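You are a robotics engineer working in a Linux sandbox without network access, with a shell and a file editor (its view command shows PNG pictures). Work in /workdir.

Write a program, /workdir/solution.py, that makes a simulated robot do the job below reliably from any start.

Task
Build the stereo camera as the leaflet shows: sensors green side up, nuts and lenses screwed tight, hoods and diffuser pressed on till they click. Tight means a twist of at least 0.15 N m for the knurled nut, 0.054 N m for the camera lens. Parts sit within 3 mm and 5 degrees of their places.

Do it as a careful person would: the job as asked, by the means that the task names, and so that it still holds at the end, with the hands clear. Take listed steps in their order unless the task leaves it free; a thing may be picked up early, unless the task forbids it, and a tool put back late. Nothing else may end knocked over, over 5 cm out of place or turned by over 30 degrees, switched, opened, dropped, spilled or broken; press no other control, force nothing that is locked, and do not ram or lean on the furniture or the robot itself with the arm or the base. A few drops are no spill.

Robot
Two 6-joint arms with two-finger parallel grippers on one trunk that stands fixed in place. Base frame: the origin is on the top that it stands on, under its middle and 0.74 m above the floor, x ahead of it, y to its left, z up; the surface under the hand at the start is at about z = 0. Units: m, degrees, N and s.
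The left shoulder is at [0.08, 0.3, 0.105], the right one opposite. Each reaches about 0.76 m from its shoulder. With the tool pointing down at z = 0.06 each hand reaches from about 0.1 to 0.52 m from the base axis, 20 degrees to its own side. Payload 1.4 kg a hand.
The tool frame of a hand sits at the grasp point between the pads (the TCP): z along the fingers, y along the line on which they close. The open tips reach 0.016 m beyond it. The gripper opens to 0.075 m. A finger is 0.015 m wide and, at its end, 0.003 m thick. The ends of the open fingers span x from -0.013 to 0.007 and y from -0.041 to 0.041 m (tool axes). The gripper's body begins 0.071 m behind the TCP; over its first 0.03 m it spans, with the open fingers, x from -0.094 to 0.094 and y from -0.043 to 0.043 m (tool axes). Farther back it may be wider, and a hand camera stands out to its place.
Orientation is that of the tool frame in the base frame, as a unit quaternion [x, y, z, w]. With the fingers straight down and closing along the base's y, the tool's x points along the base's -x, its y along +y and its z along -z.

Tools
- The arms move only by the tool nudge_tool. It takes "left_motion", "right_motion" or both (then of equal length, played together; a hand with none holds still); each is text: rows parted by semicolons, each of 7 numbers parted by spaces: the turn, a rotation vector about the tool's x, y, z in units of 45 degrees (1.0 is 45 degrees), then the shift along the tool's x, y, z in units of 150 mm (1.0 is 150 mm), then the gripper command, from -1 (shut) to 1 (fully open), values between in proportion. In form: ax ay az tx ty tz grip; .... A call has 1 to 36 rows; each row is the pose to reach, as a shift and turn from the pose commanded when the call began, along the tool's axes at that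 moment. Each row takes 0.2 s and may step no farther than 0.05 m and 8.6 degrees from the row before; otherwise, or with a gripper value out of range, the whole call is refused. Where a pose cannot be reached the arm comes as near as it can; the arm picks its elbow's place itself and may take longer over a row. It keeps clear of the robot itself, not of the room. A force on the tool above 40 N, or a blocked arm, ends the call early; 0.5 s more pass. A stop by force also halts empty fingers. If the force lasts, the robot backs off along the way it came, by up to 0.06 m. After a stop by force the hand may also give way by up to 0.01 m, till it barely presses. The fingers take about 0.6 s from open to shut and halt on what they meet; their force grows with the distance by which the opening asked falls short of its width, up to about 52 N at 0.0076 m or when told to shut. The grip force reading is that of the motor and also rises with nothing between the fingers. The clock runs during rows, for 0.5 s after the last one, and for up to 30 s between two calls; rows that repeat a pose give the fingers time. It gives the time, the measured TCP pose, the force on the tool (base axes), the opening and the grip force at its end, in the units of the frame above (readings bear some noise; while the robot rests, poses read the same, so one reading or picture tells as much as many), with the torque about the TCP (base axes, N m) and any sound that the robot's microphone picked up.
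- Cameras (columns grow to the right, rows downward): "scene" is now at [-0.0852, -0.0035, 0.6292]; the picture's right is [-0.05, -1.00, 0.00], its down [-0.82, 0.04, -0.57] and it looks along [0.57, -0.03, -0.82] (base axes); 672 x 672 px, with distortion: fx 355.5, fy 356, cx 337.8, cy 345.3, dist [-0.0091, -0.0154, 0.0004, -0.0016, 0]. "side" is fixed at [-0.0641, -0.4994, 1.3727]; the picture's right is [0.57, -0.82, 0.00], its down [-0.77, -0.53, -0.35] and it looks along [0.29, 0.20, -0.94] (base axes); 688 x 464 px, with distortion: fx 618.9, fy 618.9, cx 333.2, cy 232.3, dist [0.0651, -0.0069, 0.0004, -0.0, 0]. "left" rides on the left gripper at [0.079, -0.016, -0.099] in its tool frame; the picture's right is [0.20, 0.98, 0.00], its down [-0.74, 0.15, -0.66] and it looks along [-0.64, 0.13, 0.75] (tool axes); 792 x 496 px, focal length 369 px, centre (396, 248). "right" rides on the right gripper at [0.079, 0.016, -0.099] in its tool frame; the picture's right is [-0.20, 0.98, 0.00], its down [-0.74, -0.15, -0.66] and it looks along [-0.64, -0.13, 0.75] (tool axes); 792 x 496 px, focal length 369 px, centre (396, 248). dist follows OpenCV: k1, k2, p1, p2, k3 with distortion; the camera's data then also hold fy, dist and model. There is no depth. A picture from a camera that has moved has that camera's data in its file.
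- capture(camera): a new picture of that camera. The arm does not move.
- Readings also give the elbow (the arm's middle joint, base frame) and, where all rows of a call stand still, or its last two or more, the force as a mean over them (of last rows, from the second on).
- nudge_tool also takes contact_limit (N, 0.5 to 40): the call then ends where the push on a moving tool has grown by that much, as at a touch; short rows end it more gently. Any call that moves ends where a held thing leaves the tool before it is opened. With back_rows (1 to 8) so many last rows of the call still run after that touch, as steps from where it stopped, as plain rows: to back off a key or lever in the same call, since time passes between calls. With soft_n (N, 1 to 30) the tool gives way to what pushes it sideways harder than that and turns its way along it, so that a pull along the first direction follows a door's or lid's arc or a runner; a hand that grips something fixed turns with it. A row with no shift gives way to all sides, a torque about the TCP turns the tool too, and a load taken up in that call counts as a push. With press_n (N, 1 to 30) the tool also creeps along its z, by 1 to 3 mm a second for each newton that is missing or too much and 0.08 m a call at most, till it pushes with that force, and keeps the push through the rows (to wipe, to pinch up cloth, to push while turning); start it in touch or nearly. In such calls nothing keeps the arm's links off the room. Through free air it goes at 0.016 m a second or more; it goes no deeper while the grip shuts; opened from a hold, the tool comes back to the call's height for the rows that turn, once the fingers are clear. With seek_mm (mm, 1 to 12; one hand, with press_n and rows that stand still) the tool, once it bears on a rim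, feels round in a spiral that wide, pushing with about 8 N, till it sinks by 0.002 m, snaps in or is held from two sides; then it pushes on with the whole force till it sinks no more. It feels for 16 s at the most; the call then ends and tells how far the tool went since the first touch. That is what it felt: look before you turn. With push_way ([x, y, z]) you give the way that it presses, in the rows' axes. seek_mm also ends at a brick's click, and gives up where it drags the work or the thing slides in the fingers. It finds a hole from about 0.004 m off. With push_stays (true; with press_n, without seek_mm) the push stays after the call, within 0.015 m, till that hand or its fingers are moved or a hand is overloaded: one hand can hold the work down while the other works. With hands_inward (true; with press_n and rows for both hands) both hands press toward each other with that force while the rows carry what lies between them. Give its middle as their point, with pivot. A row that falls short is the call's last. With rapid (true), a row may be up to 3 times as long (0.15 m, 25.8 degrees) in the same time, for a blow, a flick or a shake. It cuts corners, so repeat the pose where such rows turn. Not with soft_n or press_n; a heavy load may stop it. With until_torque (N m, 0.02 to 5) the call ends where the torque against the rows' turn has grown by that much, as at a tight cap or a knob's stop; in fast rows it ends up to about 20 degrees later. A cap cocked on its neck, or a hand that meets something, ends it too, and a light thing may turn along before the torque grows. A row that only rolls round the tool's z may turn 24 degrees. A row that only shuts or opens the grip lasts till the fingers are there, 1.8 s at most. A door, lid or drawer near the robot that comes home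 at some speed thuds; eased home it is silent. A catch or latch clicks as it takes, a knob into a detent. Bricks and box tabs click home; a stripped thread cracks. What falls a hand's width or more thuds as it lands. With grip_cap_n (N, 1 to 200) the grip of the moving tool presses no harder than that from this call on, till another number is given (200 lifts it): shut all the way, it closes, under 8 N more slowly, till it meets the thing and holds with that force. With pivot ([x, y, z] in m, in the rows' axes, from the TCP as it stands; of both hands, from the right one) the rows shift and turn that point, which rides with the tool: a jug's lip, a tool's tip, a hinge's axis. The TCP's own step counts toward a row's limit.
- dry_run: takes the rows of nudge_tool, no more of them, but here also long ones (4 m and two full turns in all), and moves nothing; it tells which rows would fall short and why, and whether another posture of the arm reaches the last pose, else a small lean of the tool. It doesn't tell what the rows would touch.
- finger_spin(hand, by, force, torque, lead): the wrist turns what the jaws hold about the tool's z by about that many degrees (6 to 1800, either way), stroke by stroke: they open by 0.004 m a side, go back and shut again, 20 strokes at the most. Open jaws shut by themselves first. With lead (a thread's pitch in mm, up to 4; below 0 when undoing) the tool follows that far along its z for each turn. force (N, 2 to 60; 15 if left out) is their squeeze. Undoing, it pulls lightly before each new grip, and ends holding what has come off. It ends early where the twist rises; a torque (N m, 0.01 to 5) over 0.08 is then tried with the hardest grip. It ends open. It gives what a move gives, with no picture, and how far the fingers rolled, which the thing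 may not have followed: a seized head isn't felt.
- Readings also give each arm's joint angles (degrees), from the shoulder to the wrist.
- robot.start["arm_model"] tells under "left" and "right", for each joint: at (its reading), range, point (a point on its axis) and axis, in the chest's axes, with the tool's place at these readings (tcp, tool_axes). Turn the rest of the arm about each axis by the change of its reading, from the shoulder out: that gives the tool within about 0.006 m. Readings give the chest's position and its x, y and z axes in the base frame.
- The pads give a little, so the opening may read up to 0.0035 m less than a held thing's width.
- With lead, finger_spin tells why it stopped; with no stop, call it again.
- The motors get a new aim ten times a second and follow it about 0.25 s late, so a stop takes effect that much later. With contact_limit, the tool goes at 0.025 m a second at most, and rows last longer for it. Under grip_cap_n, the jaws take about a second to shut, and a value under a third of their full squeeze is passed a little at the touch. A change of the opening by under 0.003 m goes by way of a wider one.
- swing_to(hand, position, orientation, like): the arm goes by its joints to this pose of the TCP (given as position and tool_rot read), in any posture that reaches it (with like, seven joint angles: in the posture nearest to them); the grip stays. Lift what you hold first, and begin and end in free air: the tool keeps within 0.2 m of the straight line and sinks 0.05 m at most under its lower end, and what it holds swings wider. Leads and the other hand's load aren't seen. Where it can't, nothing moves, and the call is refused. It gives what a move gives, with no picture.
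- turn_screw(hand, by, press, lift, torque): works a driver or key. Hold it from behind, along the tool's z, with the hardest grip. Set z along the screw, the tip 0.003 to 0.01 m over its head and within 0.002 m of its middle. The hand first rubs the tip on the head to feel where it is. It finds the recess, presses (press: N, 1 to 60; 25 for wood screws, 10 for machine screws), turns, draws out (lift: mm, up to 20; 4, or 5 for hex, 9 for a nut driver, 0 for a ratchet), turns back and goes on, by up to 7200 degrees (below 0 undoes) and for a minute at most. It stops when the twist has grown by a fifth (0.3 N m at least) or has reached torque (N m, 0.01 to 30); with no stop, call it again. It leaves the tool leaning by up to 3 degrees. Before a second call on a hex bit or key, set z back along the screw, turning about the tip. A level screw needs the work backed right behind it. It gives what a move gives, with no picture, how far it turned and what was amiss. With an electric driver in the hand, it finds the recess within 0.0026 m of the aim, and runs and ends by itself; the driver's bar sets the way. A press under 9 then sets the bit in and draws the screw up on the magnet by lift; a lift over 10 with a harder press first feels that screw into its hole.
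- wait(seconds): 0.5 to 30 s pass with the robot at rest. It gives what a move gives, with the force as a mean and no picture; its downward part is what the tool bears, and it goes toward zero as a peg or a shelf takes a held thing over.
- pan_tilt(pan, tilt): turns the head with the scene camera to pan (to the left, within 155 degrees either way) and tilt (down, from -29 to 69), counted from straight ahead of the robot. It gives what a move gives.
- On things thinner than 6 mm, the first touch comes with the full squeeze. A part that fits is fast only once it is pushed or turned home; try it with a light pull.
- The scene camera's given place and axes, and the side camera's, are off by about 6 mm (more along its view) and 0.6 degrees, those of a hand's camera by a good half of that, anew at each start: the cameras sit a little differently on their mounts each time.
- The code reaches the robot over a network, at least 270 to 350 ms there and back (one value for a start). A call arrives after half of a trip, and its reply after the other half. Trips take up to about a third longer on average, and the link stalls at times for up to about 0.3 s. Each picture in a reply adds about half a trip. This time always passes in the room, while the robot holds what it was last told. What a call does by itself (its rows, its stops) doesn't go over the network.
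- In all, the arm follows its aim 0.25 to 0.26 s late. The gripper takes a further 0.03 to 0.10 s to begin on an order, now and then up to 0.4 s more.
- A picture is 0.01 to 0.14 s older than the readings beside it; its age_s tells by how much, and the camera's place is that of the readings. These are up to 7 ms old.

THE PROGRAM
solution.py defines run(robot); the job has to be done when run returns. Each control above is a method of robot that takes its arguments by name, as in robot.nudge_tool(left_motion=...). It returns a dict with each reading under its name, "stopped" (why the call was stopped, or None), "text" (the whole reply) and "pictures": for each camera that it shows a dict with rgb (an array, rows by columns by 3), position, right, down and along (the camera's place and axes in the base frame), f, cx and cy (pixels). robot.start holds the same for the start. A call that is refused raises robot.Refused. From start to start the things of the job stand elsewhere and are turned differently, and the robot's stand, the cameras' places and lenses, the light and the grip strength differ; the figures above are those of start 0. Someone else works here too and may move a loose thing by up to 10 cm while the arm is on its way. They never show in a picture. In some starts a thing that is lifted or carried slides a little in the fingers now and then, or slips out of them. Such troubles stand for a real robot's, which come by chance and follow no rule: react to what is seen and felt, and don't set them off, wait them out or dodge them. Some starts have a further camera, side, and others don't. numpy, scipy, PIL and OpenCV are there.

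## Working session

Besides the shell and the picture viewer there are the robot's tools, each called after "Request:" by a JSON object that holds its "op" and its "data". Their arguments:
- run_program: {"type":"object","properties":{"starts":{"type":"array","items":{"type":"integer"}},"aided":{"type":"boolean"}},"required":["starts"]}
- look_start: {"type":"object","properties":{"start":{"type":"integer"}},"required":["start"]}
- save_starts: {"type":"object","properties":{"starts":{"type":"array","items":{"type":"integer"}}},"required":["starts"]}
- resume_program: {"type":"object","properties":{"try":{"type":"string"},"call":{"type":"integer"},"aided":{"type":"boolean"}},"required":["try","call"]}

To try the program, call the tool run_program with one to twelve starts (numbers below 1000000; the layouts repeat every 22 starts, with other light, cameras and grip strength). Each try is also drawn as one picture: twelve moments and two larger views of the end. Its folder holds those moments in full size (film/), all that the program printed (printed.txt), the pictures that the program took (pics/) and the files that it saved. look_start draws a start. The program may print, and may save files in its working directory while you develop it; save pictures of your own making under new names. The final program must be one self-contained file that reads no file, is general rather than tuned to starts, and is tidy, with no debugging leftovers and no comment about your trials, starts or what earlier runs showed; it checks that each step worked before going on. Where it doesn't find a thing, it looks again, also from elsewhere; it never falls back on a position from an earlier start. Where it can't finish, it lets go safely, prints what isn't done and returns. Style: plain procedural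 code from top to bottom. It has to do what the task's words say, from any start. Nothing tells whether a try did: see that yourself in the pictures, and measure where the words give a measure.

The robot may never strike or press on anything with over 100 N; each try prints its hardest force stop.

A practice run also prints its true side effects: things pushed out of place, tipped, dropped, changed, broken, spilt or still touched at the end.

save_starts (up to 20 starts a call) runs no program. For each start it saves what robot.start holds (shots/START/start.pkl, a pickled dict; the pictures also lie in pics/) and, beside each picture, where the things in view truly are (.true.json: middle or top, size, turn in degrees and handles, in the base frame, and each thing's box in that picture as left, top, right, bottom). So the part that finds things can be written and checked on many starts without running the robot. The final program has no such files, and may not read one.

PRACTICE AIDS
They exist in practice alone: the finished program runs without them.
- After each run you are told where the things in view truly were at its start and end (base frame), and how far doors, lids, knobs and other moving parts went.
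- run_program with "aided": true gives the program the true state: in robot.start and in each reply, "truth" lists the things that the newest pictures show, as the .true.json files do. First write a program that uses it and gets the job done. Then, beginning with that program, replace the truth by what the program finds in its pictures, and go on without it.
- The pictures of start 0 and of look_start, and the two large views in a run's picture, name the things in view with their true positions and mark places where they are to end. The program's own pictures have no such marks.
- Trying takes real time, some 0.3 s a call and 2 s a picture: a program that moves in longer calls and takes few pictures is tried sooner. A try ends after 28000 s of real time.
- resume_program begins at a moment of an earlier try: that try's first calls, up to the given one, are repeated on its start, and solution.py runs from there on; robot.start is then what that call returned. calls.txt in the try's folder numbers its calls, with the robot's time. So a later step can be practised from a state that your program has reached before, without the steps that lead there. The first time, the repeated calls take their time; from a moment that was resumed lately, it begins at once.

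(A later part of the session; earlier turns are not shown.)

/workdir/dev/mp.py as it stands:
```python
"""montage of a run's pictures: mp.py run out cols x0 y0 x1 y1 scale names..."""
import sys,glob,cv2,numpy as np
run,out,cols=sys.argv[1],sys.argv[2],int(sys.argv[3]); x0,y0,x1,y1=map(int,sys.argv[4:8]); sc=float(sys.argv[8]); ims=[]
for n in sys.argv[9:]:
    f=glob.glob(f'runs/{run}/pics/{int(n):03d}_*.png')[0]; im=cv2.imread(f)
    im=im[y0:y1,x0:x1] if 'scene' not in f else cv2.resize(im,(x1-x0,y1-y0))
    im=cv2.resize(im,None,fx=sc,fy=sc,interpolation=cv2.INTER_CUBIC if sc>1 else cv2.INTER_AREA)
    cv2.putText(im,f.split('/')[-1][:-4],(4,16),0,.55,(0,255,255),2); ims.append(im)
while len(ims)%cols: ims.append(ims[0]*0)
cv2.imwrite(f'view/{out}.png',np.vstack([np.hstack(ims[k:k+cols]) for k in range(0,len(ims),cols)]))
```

View /workdir/view/a.png

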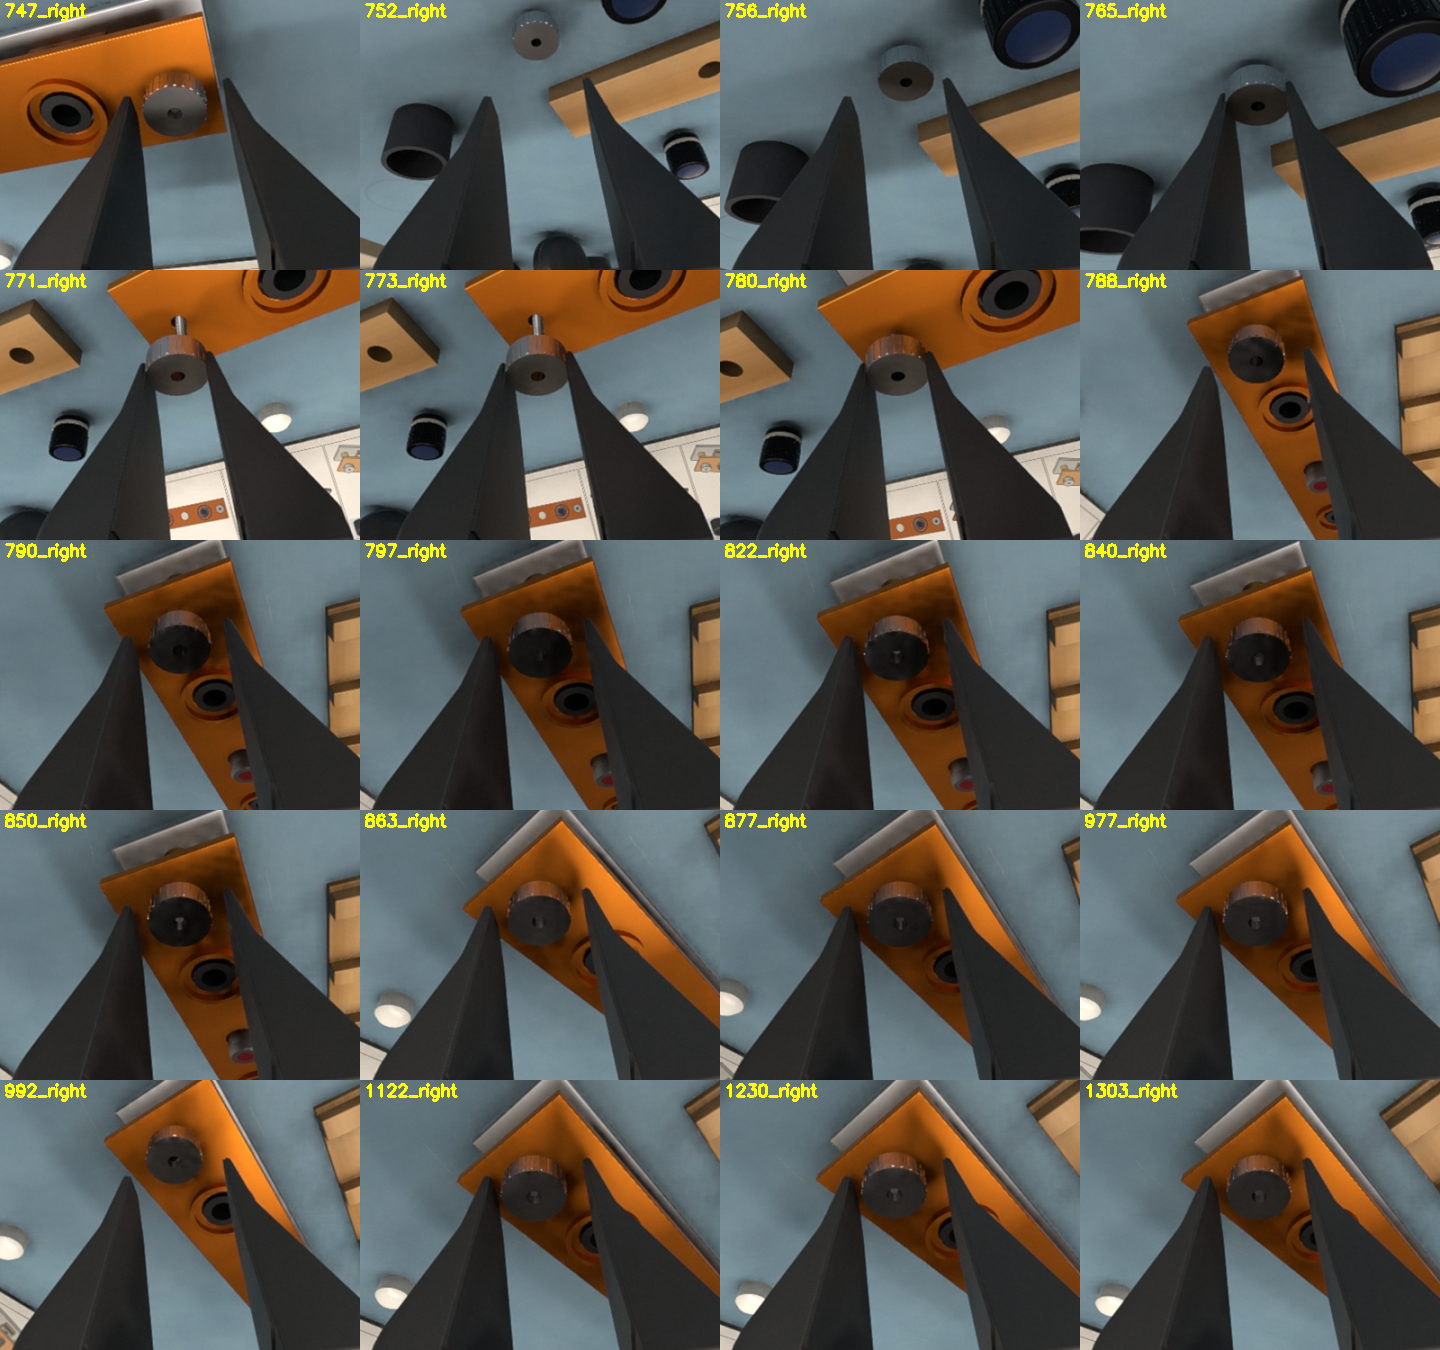

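View /workdir/view/b.png

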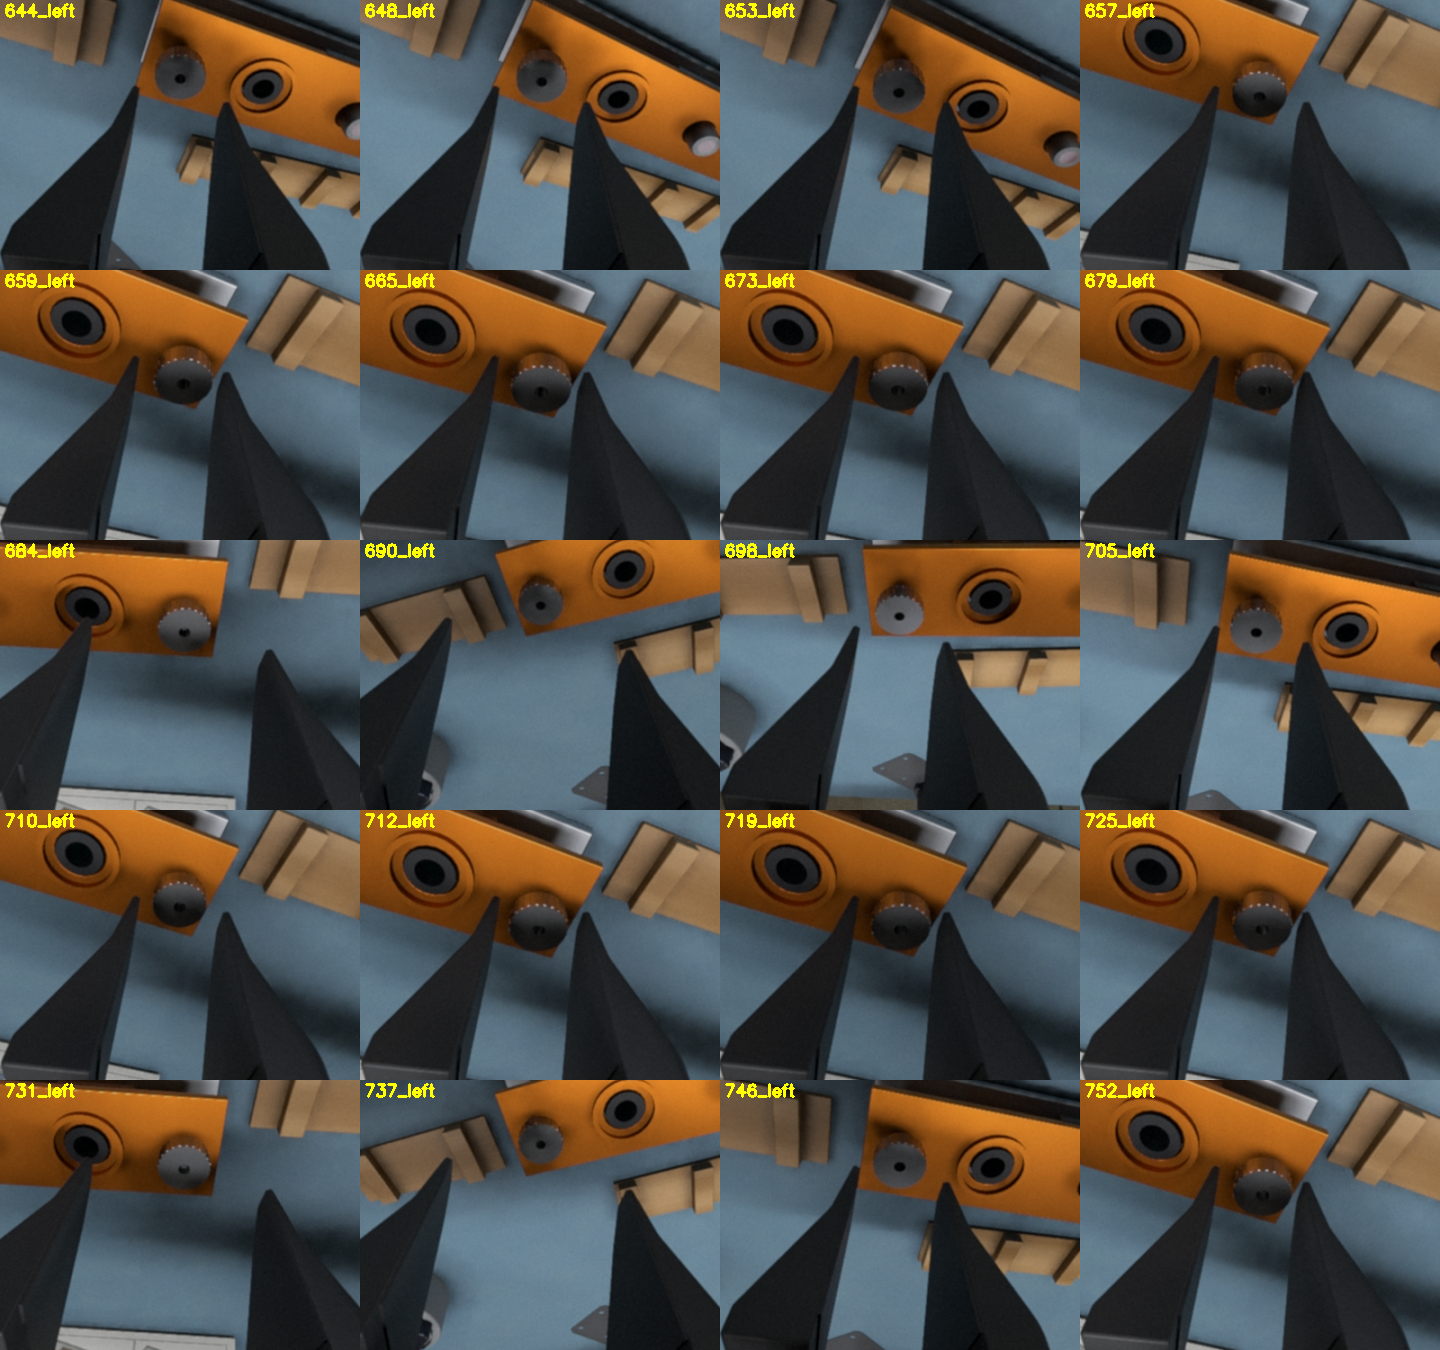

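```bash
cd /workdir && sed -n 1,66p src/e_views.py && sed -n 120,136p src/e_views.py && sed -n 93,186p src/c_edges.py && cat dev/dv.py | head -40
```

```text
# ---------------------------------------------------------------- pictures and calibration

def given_pose(picture):
    axes = np.c_[picture["right"], picture["down"], picture["along"]]
    return frame(Rotation.from_matrix(axes).as_matrix(), 1000 * np.array(picture["position"]))


def camera_motion(shot):
    """Where a shot's camera stood, and how that moves with each of its errors (shift, turn)."""
    owner = shot.owner
    if owner.hand is None:
        T = shot.given @ twist(owner.error)
        axes, centre = T[:3, :3].T, T[:3, 3]
        return T, np.block([[axes, 0 * axes], [np.cross(centre, axes), axes]])
    tool, points, axes = true_chain(owner, shot.q, shot.load)
    joints, unit = np.c_[np.cross(points, axes), axes], np.eye(3)
    return tool @ owner.mount, np.block([[joints], [joints[1:5] * shot.load[:, None]], [unit, 0 * unit],
                                         [np.cross(arm_base(owner.hand), unit), unit]])


def refresh(view):
    """Brings a view up to date with the calibration."""
    place_camera(view, camera_motion(view.shot)[0])
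    view.covered = np.zeros(view.rgb.shape[:2], bool)
    if view.shot.owner.hand:
        view.tool = view.pose @ inverse(view.shot.owner.mount)
        view.covered = gripper_mask(view, view.tool, view.opening)
    return view


def develop(photo):
    """The view for a photo: its camera's pose, and the images by which colours and edges are found."""
    smooth = cv2.GaussianBlur(np.sqrt(photo.rgb.astype(np.float32) + 8) * 16, (0, 0), 0.7)
    tones = tones_of(photo.rgb)
    return refresh(Record(**vars(photo), photo=photo, f=photo.shot.f, centre=photo.shot.centre,
                          tones=tones - table_tone(tones, photo.shot.owner.tone), smooth=smooth))


def look(world, owner):
    """Takes a picture with an arm's camera or with the head's."""
    name = owner.hand or "scene"
    picture = world.robot.capture(camera=name)["pictures"][name]
    rgb, f, centre = picture["rgb"], picture["f"], np.array([picture["cx"], picture["cy"]]) - 0.5
    if "dist" in picture:
        lens = [np.array([[f, 0, centre[0]], [0, fy, centre[1]], [0, 0, 1]]) for fy in (picture["fy"], f)]
        rgb = cv2.undistort(rgb, lens[0], np.array(picture["dist"]), None, lens[1])
    shot = Record(owner=owner, given=given_pose(picture), f=f, centre=centre)
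    photo = Record(shot=shot, rgb=rgb, joints={hand: joints_for(hand, arm.reading) for hand, arm in world.arms.items()})
    if owner.hand:
        shot.q = joints_for(owner.hand, shot.given @ inverse(owner.given_mount))
        shot.load = gravity_load(owner.hand, shot.q)
        photo.opening = owner.opening
    return develop(photo)


def add_sighting(world, view, thing, T):
    """Records that a thing on the table shows as if it stood at T."""
    points = np.array([[0, 0, 0.7 * thing.kind.height]])
    if "plate" in thing.kind.name:
        points = visible_edges(view, thing.kind.shape, T)[0]
        points = points[np.argsort(points[:, 0])[np.linspace(0, len(points) - 1, 6).astype(int)]]
    for point, pixel in zip(points, project(view, apply(T, points))[0]):
        world.sightings.append(Record(shot=view.shot, spot=thing.spot, point=point, pixel=pixel))

def new_world(robot):
    """All that is known of the robot, the table and the job, as it is before the first look."""
    start = robot.start
    world = Record(robot=robot, arms={}, things=[], sightings=[], surveyed=False,
                   head=Record(hand=None, error=np.zeros(6), sigma=np.r_[5, 5, 8, np.full(3, 0.6 * DEG)]),
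                   leaflet=None, heights=new_map(TALL), work_kind=KINDS["back plate"], work_yaw=0.0,
                   to_do=[(step, place) for step in STEPS for place in step.places],
                   placed=False, lost=None, missed=[], clicked=False, aim=None, failed=[], seater=None)
    for hand in SIDE:
        world.arms[hand] = Record(hand=hand, error=np.zeros(16), sigma=ARM_ERROR, grip=1.0, load=None)
    note(world, start)
    for hand, arm in world.arms.items():
        arm.command, arm.aim_is_exact = arm.reading, False
        arm.mount = arm.given_mount = inverse(arm.reading) @ given_pose(start["pictures"][hand])
    for owner in (world.head, *world.arms.values()):
        owner.tone = table_tone(tones_of(start["pictures"][owner.hand or "scene"]["rgb"]))
    return world
def visible_edges(view, shape, T, others=(), spacing=4.0):
    """The visible edge points of a shape at T: in its own frame, as pixels, and their normals."""
    eye = view.pose[:3, 3]
    own_eye = apply(inverse(T), eye)
    edges = outline(shape, own_eye, spacing * max(project(view, T[:3, 3])[1], 120) / view.f)
    pixels, depth = project(view, apply(T, edges[:, :3]))
    edges = edges[in_picture(view, pixels) & (depth > 30)]
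    edges = edges[~hidden(shape, own_eye, edges[:, :3])]
    for other, U in others:
        edges = edges[~hidden(other, apply(inverse(U), eye), apply(inverse(U) @ T, edges[:, :3]))]
    return with_normals(view, T, edges)


def nearest_edges(view, pixels, normals, reach):
    """For each pixel: how far along its normal the picture has an edge, and how clear it is."""
    steps = np.arange(-reach - 1.5, reach + 1.6, 0.5)
    profile = 0
    for aside in (-1.2, 0, 1.2):
        at = ((pixels + aside * normals[:, ::-1] * (-1, 1))[:, None]
              + steps[:, None] * normals[:, None]).astype(np.float32)
        profile = profile + cv2.remap(view.smooth, at, None, cv2.INTER_LINEAR,
                                      borderMode=cv2.BORDER_REPLICATE) / 3
    slope, steps = length(profile[:, 2:] - profile[:, :-2]), steps[2:-2]
    before, here, after = slope[:, :-2], slope[:, 1:-1], slope[:, 2:]
    merit = ((here >= before) & (here > after)) * np.minimum(here, 20) * np.exp(-(steps / reach) ** 2)
    best = np.arange(len(pixels)), merit.argmax(1)
    a, b, c = before[best], here[best], after[best]
    found = merit[best] > 0
    return (found * (steps[best[1]] + 0.25 * (a - c) / np.minimum(a - 2 * b + c, -1e-6)),
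            found * np.clip((b - 2) / 6, 0, 1))


def pixel_slopes(view, T, points):
    """How the pixels of points change with a twist of their frame T (N x 2 x 6)."""
    X = apply(view.inverse @ T, points)
    J = np.zeros((len(X), 2, 3))
    J[:, 0, 0] = J[:, 1, 1] = view.f / X[:, 2]
    J[:, :, 2] = -view.f * X[:, :2] / X[:, 2:] ** 2
    J = J @ (view.inverse @ T)[:3, :3]
    return np.concatenate([J, np.cross(points[:, None], J)], axis=2)


def best_shift(view, pixels, normals, reach):
    """The shift within reach that lays most of the edge points on edges of the picture."""
    corner = np.floor(pixels.min(0)).astype(int) - reach - 2
    size = np.ceil(pixels.max(0)).astype(int) + reach + 3 - corner
    patch = cv2.warpAffine(view.smooth, np.float32([[1, 0, -corner[0]], [0, 1, -corner[1]]]),
                           tuple(size), borderMode=cv2.BORDER_REPLICATE)
    gx, gy = cv2.Sobel(patch, -1, 1, 0) / 8, cv2.Sobel(patch, -1, 0, 1) / 8
    xx, xy, yy = (gx * gx).sum(2), (gx * gy).sum(2), (gy * gy).sum(2)
    bins = np.round(np.arctan2(normals[:, 1], normals[:, 0]) / np.pi * 8).astype(int) % 8
    score = np.zeros((2 * reach + 1, 2 * reach + 1), np.float32)
    for k in set(bins):
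        c, s = np.cos(k * np.pi / 8), np.sin(k * np.pi / 8)
        across = c * c * xx + 2 * c * s * xy + s * s * yy
        strength = np.clip(np.sqrt(np.maximum(2 * across - xx - yy, 0)) / 7, 0, 1).astype(np.float32)
        strength = cv2.GaussianBlur(strength, (0, 0), 1.2)
        for u, v in np.round(pixels[bins == k]).astype(int) - corner - reach:
            score += strength[v:v + 2 * reach + 1, u:u + 2 * reach + 1]
    v, u = np.unravel_index(score.argmax(), score.shape)
    return np.array([u - reach, v - reach]), score.max() / len(pixels)


def fit_edges(view, edges_at, T, sigma, search=0, reaches=(4, 3, 2, 2, 1.5)):
    """Moves T, by about sigma in its own axes, till the edges_at(T) lie on the picture's.

    Returns the pose, the share of the edges that was found, and the pose's covariance.
    """
    prior, start = np.diag(1 / np.square(sigma)), T
    support, covariance = 0.0, np.diag(np.square(sigma))
    for reach in ([None] if search else []) + list(reaches):
        points, pixels, normals = edges_at(T)
        if len(points) < 12:
            return start, 0.0, covariance
        if reach is None:
            offsets, clear = normals @ best_shift(view, pixels, normals, search)[0], np.ones(len(points))
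        else:
            offsets, clear = nearest_edges(view, pixels, normals, reach)
        J = np.einsum("ni,nij->nj", normals, pixel_slopes(view, T, points))
        step, drift = np.zeros(6), untwist(inverse(start) @ T)
        for _ in range(4):
            weights = clear / (1 + ((offsets - J @ step) / (0.35 * (reach or 99))) ** 2)
            weights = weights * 6 * min(1, 40 / len(points))
            covariance = np.linalg.inv(J.T @ (J * weights[:, None]) + prior)
            step = covariance @ (J.T @ (weights * offsets) - prior @ drift)
        T = T @ twist(step)
        support = np.mean((np.abs(offsets - J @ step) < 1.0) & (clear > 0.25))
    return T, support, covariance


def fit_shape(view, shape, T, sigma, others=(), **options):
    return fit_edges(view, lambda U: visible_edges(view, shape, U, others), T, sigma, **options)


"""development helpers"""
import sys,pickle,copy,time,numpy as np,cv2
import core
from core import *
np.set_printoptions(precision=2,suppress=True,linewidth=190)
NAMES={'camera back plate':'back plate','sensor board':'sensor board','light filter':'light filter','lens holder':'lens holder','brass spacer':'spacer','blue projector':'projector','orange front plate':'front plate','knurled nut':'nut','camera lens':'lens','lens hood':'hood','white diffuser':'diffuser'}
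class Rec:
    def __init__(s,robot): s.r=robot; s.start=robot.start; s.Refused=robot.Refused; s.last=robot.start; s.truth=robot.start.get('truth'); s.n=0; s.log=[]; s.t=robot.start.get('time',0)
    def __getattr__(s,k):
        f=getattr(s.r,k)
        def g(**kw):
            r=f(**kw); s.n+=1; s.last=r; s.t=r.get('time',s.t)
            if r.get('truth'): s.truth=r['truth']
            s.log.append((k,kw,dict(r)))
            extra={a:b for a,b in r.items() if a not in s.start and a not in('taken','stops so far') and 'allow a turn' not in a and a not in('truth','pictures') and 'mean force' not in a}
            if r.get('stopped') or extra: print('   !!',s.n,k,r.get('stopped'),{a:b for a,b in extra.items() if not a.startswith('stop')})
            return r
        return g
def tofile(): sys.stdout=open('out.txt','w',buffering=1)
def tlist(t): return t['things'] if isinstance(t,dict) else t
def tpose(t):
    k=KINDS[NAMES[t['name']]]; return k,pose(t['centre'][0]*1000,t['centre'][1]*1000,k.rest,t['yaw']*DEG)
def merge_truth(w,tr):
    for t in tlist(tr):
        if t['name'] not in NAMES: continue
        k,T=tpose(t)
        if not any(h.kind.name==k.name and length((h.spot.pose-T)[:2,3])<20 for h in w.things): w.things.append(Record(kind=k,spot=Record(pose=T),true=T))
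def v6(T): v=untwist(T); return np.r_[v[:3],v[3:]/DEG]
def overlay(view,items,name,z=2,crop=None):
    im=cv2.resize(view.rgb,None,fx=z,fy=z,interpolation=cv2.INTER_CUBIC)
    for i,(shape,T) in enumerate(items):
        for x,y in visible_edges(view,shape,T,items[:i]+items[i+1:])[1]: cv2.circle(im,(int((x+.5)*z),int((y+.5)*z)),1,[(255,0,255),(0,255,0),(255,255,0)][i%3],-1)
    if crop: im=im[crop[1]*z:crop[3]*z,crop[0]*z:crop[2]*z]
    cv2.imwrite(name+'.png',im[:,:,::-1])
def save(w,name):
    r=w.robot; w.robot=None; pickle.dump(w,open(name,'wb')); w.robot=r
def load(name,robot):
    w=pickle.load(open(name,'rb')); w.robot=robot; return w
def goj(w,a,T,**kw):
    q=joints_for(a.hand,reading_for(a,T)); assert slack(q)>0,(q/DEG)
```

```bash
cd /workdir && sed -n 85,255p src/g_space.py; python dev/mp.py 057_start317 c 4 0 0 792 496 0.45 $(ls runs/057_start317/pics/*.png | sed 's/.*\///; s/_.*//' | sort -n | tail -12); python dev/mp.py 057_start316 d 3 0 0 792 496 0.6 $(ls runs/057_start316/pics/*.png | grep -v scene | sed 's/.*\///; s/_.*//' | sort -n | tail -9)
```

```text
def heights_of(placed):
    """A map of the heights of shapes, each given with its pose."""
    heights = new_map()
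    solids = [apply(T, corners_of(e)) for shape, T in placed for e in shape if e.z1 > e.z0]
    for corners in sorted(solids, key=lambda corners: corners[:, 2].max()):
        fill_hull(heights, to_cells(corners), corners[:, 2].max())
    return heights


def obstacles(world, without=None, idle=False):
    """What is in the way: height maps with a tight and a wide margin, and a map of unknown things.

    With idle, each arm reckons with the other one as parked.
    """
    feet = [(ARM_FEET + [rod(0, 0, 0, 20, 60, ANY)], pose())]
    things = [(thing.kind.shape, thing.spot.pose) for thing in world.things]
    explained = heights_of(feet + things + [([rod(60, y, 0, 1, 62, ANY) for y in (-300, 300)], pose())])
    fill_hull(explained, to_cells(apply(world.leaflet, LEAFLET)), 1)
    unknown = without_slivers(world.heights * world.table * (widened(explained, 6) == 0), 6)
    solid = heights_of(feet + [placed for placed, thing in zip(things, world.things) if thing is not without])
    postures = [arm.rest if idle else joints_for(arm.hand, arm.reading) for arm in world.arms.values()]
    others = [np.vstack([KEEP_OUT, robot_balls(hand, q, OPEN_HAND)]) for hand, q in zip(world.arms, postures)]
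    return Record(tight=widened(np.maximum(solid, without_slivers(unknown * (unknown > 45), 14)), 2),
                  wide=widened(np.maximum(solid, unknown), 14), unknown=unknown,
                  solids=world.solids, others=dict(zip(world.arms, others[::-1])), failed=world.failed)


def in_room(arm, q, hull):
    """Balls (x, y, z, radius) round an arm and its hand at these readings, from the middle of the upper arm on."""
    points = apply(true_chain(arm, q, gravity_load(arm.hand, q))[0], hull.points)
    return np.vstack([arm_balls(arm.hand, q)[3:], np.c_[points, np.zeros(len(points))]])


def lack_of_height(space, arm, balls):
    """How far each of these balls must rise to travel safely."""
    floor = CARRY if arm.load else CRUISE
    return np.maximum(map_at(space.wide, balls) + 18, floor) - balls[:, 2] + balls[:, 3]


def depths_in(space, arm, balls, tight=False):
    """How deep each of these balls reaches into the room's things, with a tight or a wide margin round them."""
    depths = [(5 if tight else 18) + balls[:, 3] - (balls[:, :3] @ faces[:, :3].T + faces[:, 3]).max(1)
              for faces in space.solids]
    if tight:
        return np.max([*depths, map_at(space.tight, balls) - 0.5 - balls[:, 2] + balls[:, 3]], axis=0)
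    return np.max([*depths, lack_of_height(space, arm, balls)], axis=0)


def self_gap(space, arm, q, hull):
    """How much nearer to itself the robot lets the arm come than it is at these readings."""
    balls = robot_balls(arm.hand, q, hull.balls)
    return min((length(some[:, None, :3] - others[:, :3]) - some[:, 3:] - others[:, 3]).min()
               for some, others in ((balls[4:], space.others[arm.hand]), (balls[-len(hull.balls):], balls[:7])))


def intrusion(space, arm, q, hull, tight=False):
    """How deep the arm at these readings reaches into anything."""
    return max(depths_in(space, arm, in_room(arm, q, hull), tight).max(),
               (-2 if tight else 10) - self_gap(space, arm, q, hull))


def ladder(space, arm, T, hull, way=UP):
    """Poses from T out till the hand is above everything: along a way where that is free, and else straight up."""
    def rung(T):
        U = within_reach(arm, T)
        return None if U is None else Record(aim=T, pose=U, balls=in_room(arm, joints_at(arm, U), hull)[7:])

    rungs, last = [], rung(T)
    while last and len(rungs) < 40:
        rungs.append(last)
        if lack_of_height(space, arm, last.balls).max() <= 0:
            break
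        bearable, last = np.maximum(depths_in(space, arm, last.balls), 0), rung(pose(*5 * way) @ last.aim)
        if way[2] < 0.999 and (last is None or (depths_in(space, arm, last.balls) > bearable).any()):
            last = rung(raised(rungs[-1].aim, 5)) or last
    return [one.pose for one in rungs]


def rise(world, space, arm, way=UP):
    """Lifts the hand till it is above everything."""
    poses = ladder(space, arm, true_pose(arm, arm.command), hull_of(arm, arm.opening, arm.load), way)
    if len(poses) > 1:
        follow(world, arm, poses[:0:-2][::-1])


def by_joints(hand, stations, step):
    """Joint angles from station to station, by which the tool moves about step at a time."""
    out = [stations[0]]
    for a, b in zip(stations, stations[1:]):
        fine = [chain(hand, q)[0] for q in np.linspace(a, b, 9)]
        distance, turned = np.max([apart(A, B) for A, B in zip(fine, fine[1:])], axis=0) * 8
        out += list(np.linspace(a, b, 2 + int(max(distance / step, turned / (7 * DEG))))[1:])
    return out


def low_routes(space, arm, start, goal, hull):
    """Ways on which a held part keeps close over what lies under it, the lowest and shortest first."""
    middle, choices = chain(arm.hand, (start + goal) / 2)[0], []
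    aside = min(70, 0.3 * apart(chain(arm.hand, start)[0], chain(arm.hand, goal)[0])[0])
    for x, y in np.mgrid[-2:3, -2:3].reshape(2, -1).T * aside if aside > 20 else [(0, 0)]:
        via = joints_for(arm.hand, pose(x, y) @ middle)
        if slack(via) > 0:
            way = by_joints(arm.hand, [start, via, goal], 18)
            lacks = np.array([lack_of_height(space, arm, in_room(arm, q, hull)[7:]).max() for q in way])
            apart_by = np.abs(np.subtract.outer(*[range(len(way))] * 2))
            lacks = (lacks - 15 * np.maximum(apart_by - 1, 0)).max(1)
            poses = [raised(chain(arm.hand, q)[0], lack + 1) for q, lack in zip(way, lacks)]
            choices.append((sum(T[2, 3] for T in poses), poses))
    for _, poses in sorted(choices, key=lambda choice: choice[0])[:8]:
        yield [joints_for(arm.hand, T) for T in poses] + [goal]


def high_routes(hand, start, goal):
    """Ways between two sets of joint angles, the shortest detours first."""
    def drawn_in(q, share, roll):
        return np.r_[q[:5] + share * np.r_[0, DEG * np.array([-20, 20, -8, 0]) - q[1:5]], roll]

    detours = [[]] + [[q - (0, lift * DEG, 0, 0, 0, 0) for q in (start, goal)] for lift in (3, 7, 14)]
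    detours += [[drawn_in(start, share, first), drawn_in(goal, share, second)]
                for share in (0.3, 0.6, 1.0) for first, second in ((start[5], goal[5]), (0, 0))]
    random = np.random.default_rng(0)
    detours += [[drawn_in(q, random.uniform(0, 1), random.uniform(-1.6, 1.6)) + random.normal(0, 12 * DEG, 6)
                 for q in (start, goal)] for _ in range(40)]
    for stations in detours:
        yield by_joints(hand, [start, *stations, goal], 34)


def routes(space, arm, goal, hull):
    """Free ways to the goal's joint angles. Next to its ends, a way may be as narrow as they are."""
    start, narrow = joints_for(arm.hand, arm.command), []
    ends = np.maximum([intrusion(space, arm, q, hull) for q in (start, goal)], 0)
    for ways in (low_routes(space, arm, start, goal, hull) if arm.load else [], high_routes(arm.hand, start, goal)):
        for way in ways:
            if min(slack(q) for q in way) < min(0, slack(start)):
                continue
            places = np.array([chain(arm.hand, q)[0][:3, 3] for q in way])
            allowed = 2 + (ends * (length(places[:, None] - places[[0, -1]]) < 80)).max(1)
            depths = np.array([intrusion(space, arm, q, hull) for q in way])
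            if (depths <= allowed).all():
                yield way
            elif (depths <= allowed + 10).all():
                narrow.append((np.maximum(depths - allowed, 0).sum(), way))
    yield from (way for _, way in sorted(narrow, key=lambda choice: choice[0])[:4])


def travel(world, space, arm, goal, opening=None, then=()):
    """Takes the hand up and over to the goal's joint angles, if the robot also admits the poses to follow then."""
    rise(world, space, arm)
    if not arm.aim_is_exact:
        take_aim(world, arm, arm.command)
    if opening and abs(opening - arm.opening) > 2:
        set_opening(world, arm, opening)
    after = [reading_for(arm, T) for T in then]
    for way in routes(space, arm, goal, hull_of(arm, arm.opening, arm.load)):
        commands = [chain(arm.hand, q)[0] for q in way]
        admitted = admits(world, arm, commands + after)
        if admitted == len(commands + after):
            play_through(world, arm, commands, opening=opening)
            return
        if admitted >= len(commands) - 1:
            break
    raise NoWay("no free way was found")


def park(world, arm, bearings=OUTWARD, lean=-18):
    """Raises an arm out of the way, turned outward as far as there is room."""
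    space, hull = obstacles(world), hull_of(arm, 75)
    postures = [DEG * np.array([SIDE[arm.hand] * bearing, lean, -44 - 0.45 * lean, -8, 0, 0]) for bearing in bearings]
    arm.rest = min(postures, key=lambda q: max(0, intrusion(space, arm, q, hull)))
    if np.abs(joints_for(arm.hand, arm.command) - arm.rest).max() > 3 * DEG:
        travel(world, space, arm, arm.rest)
```

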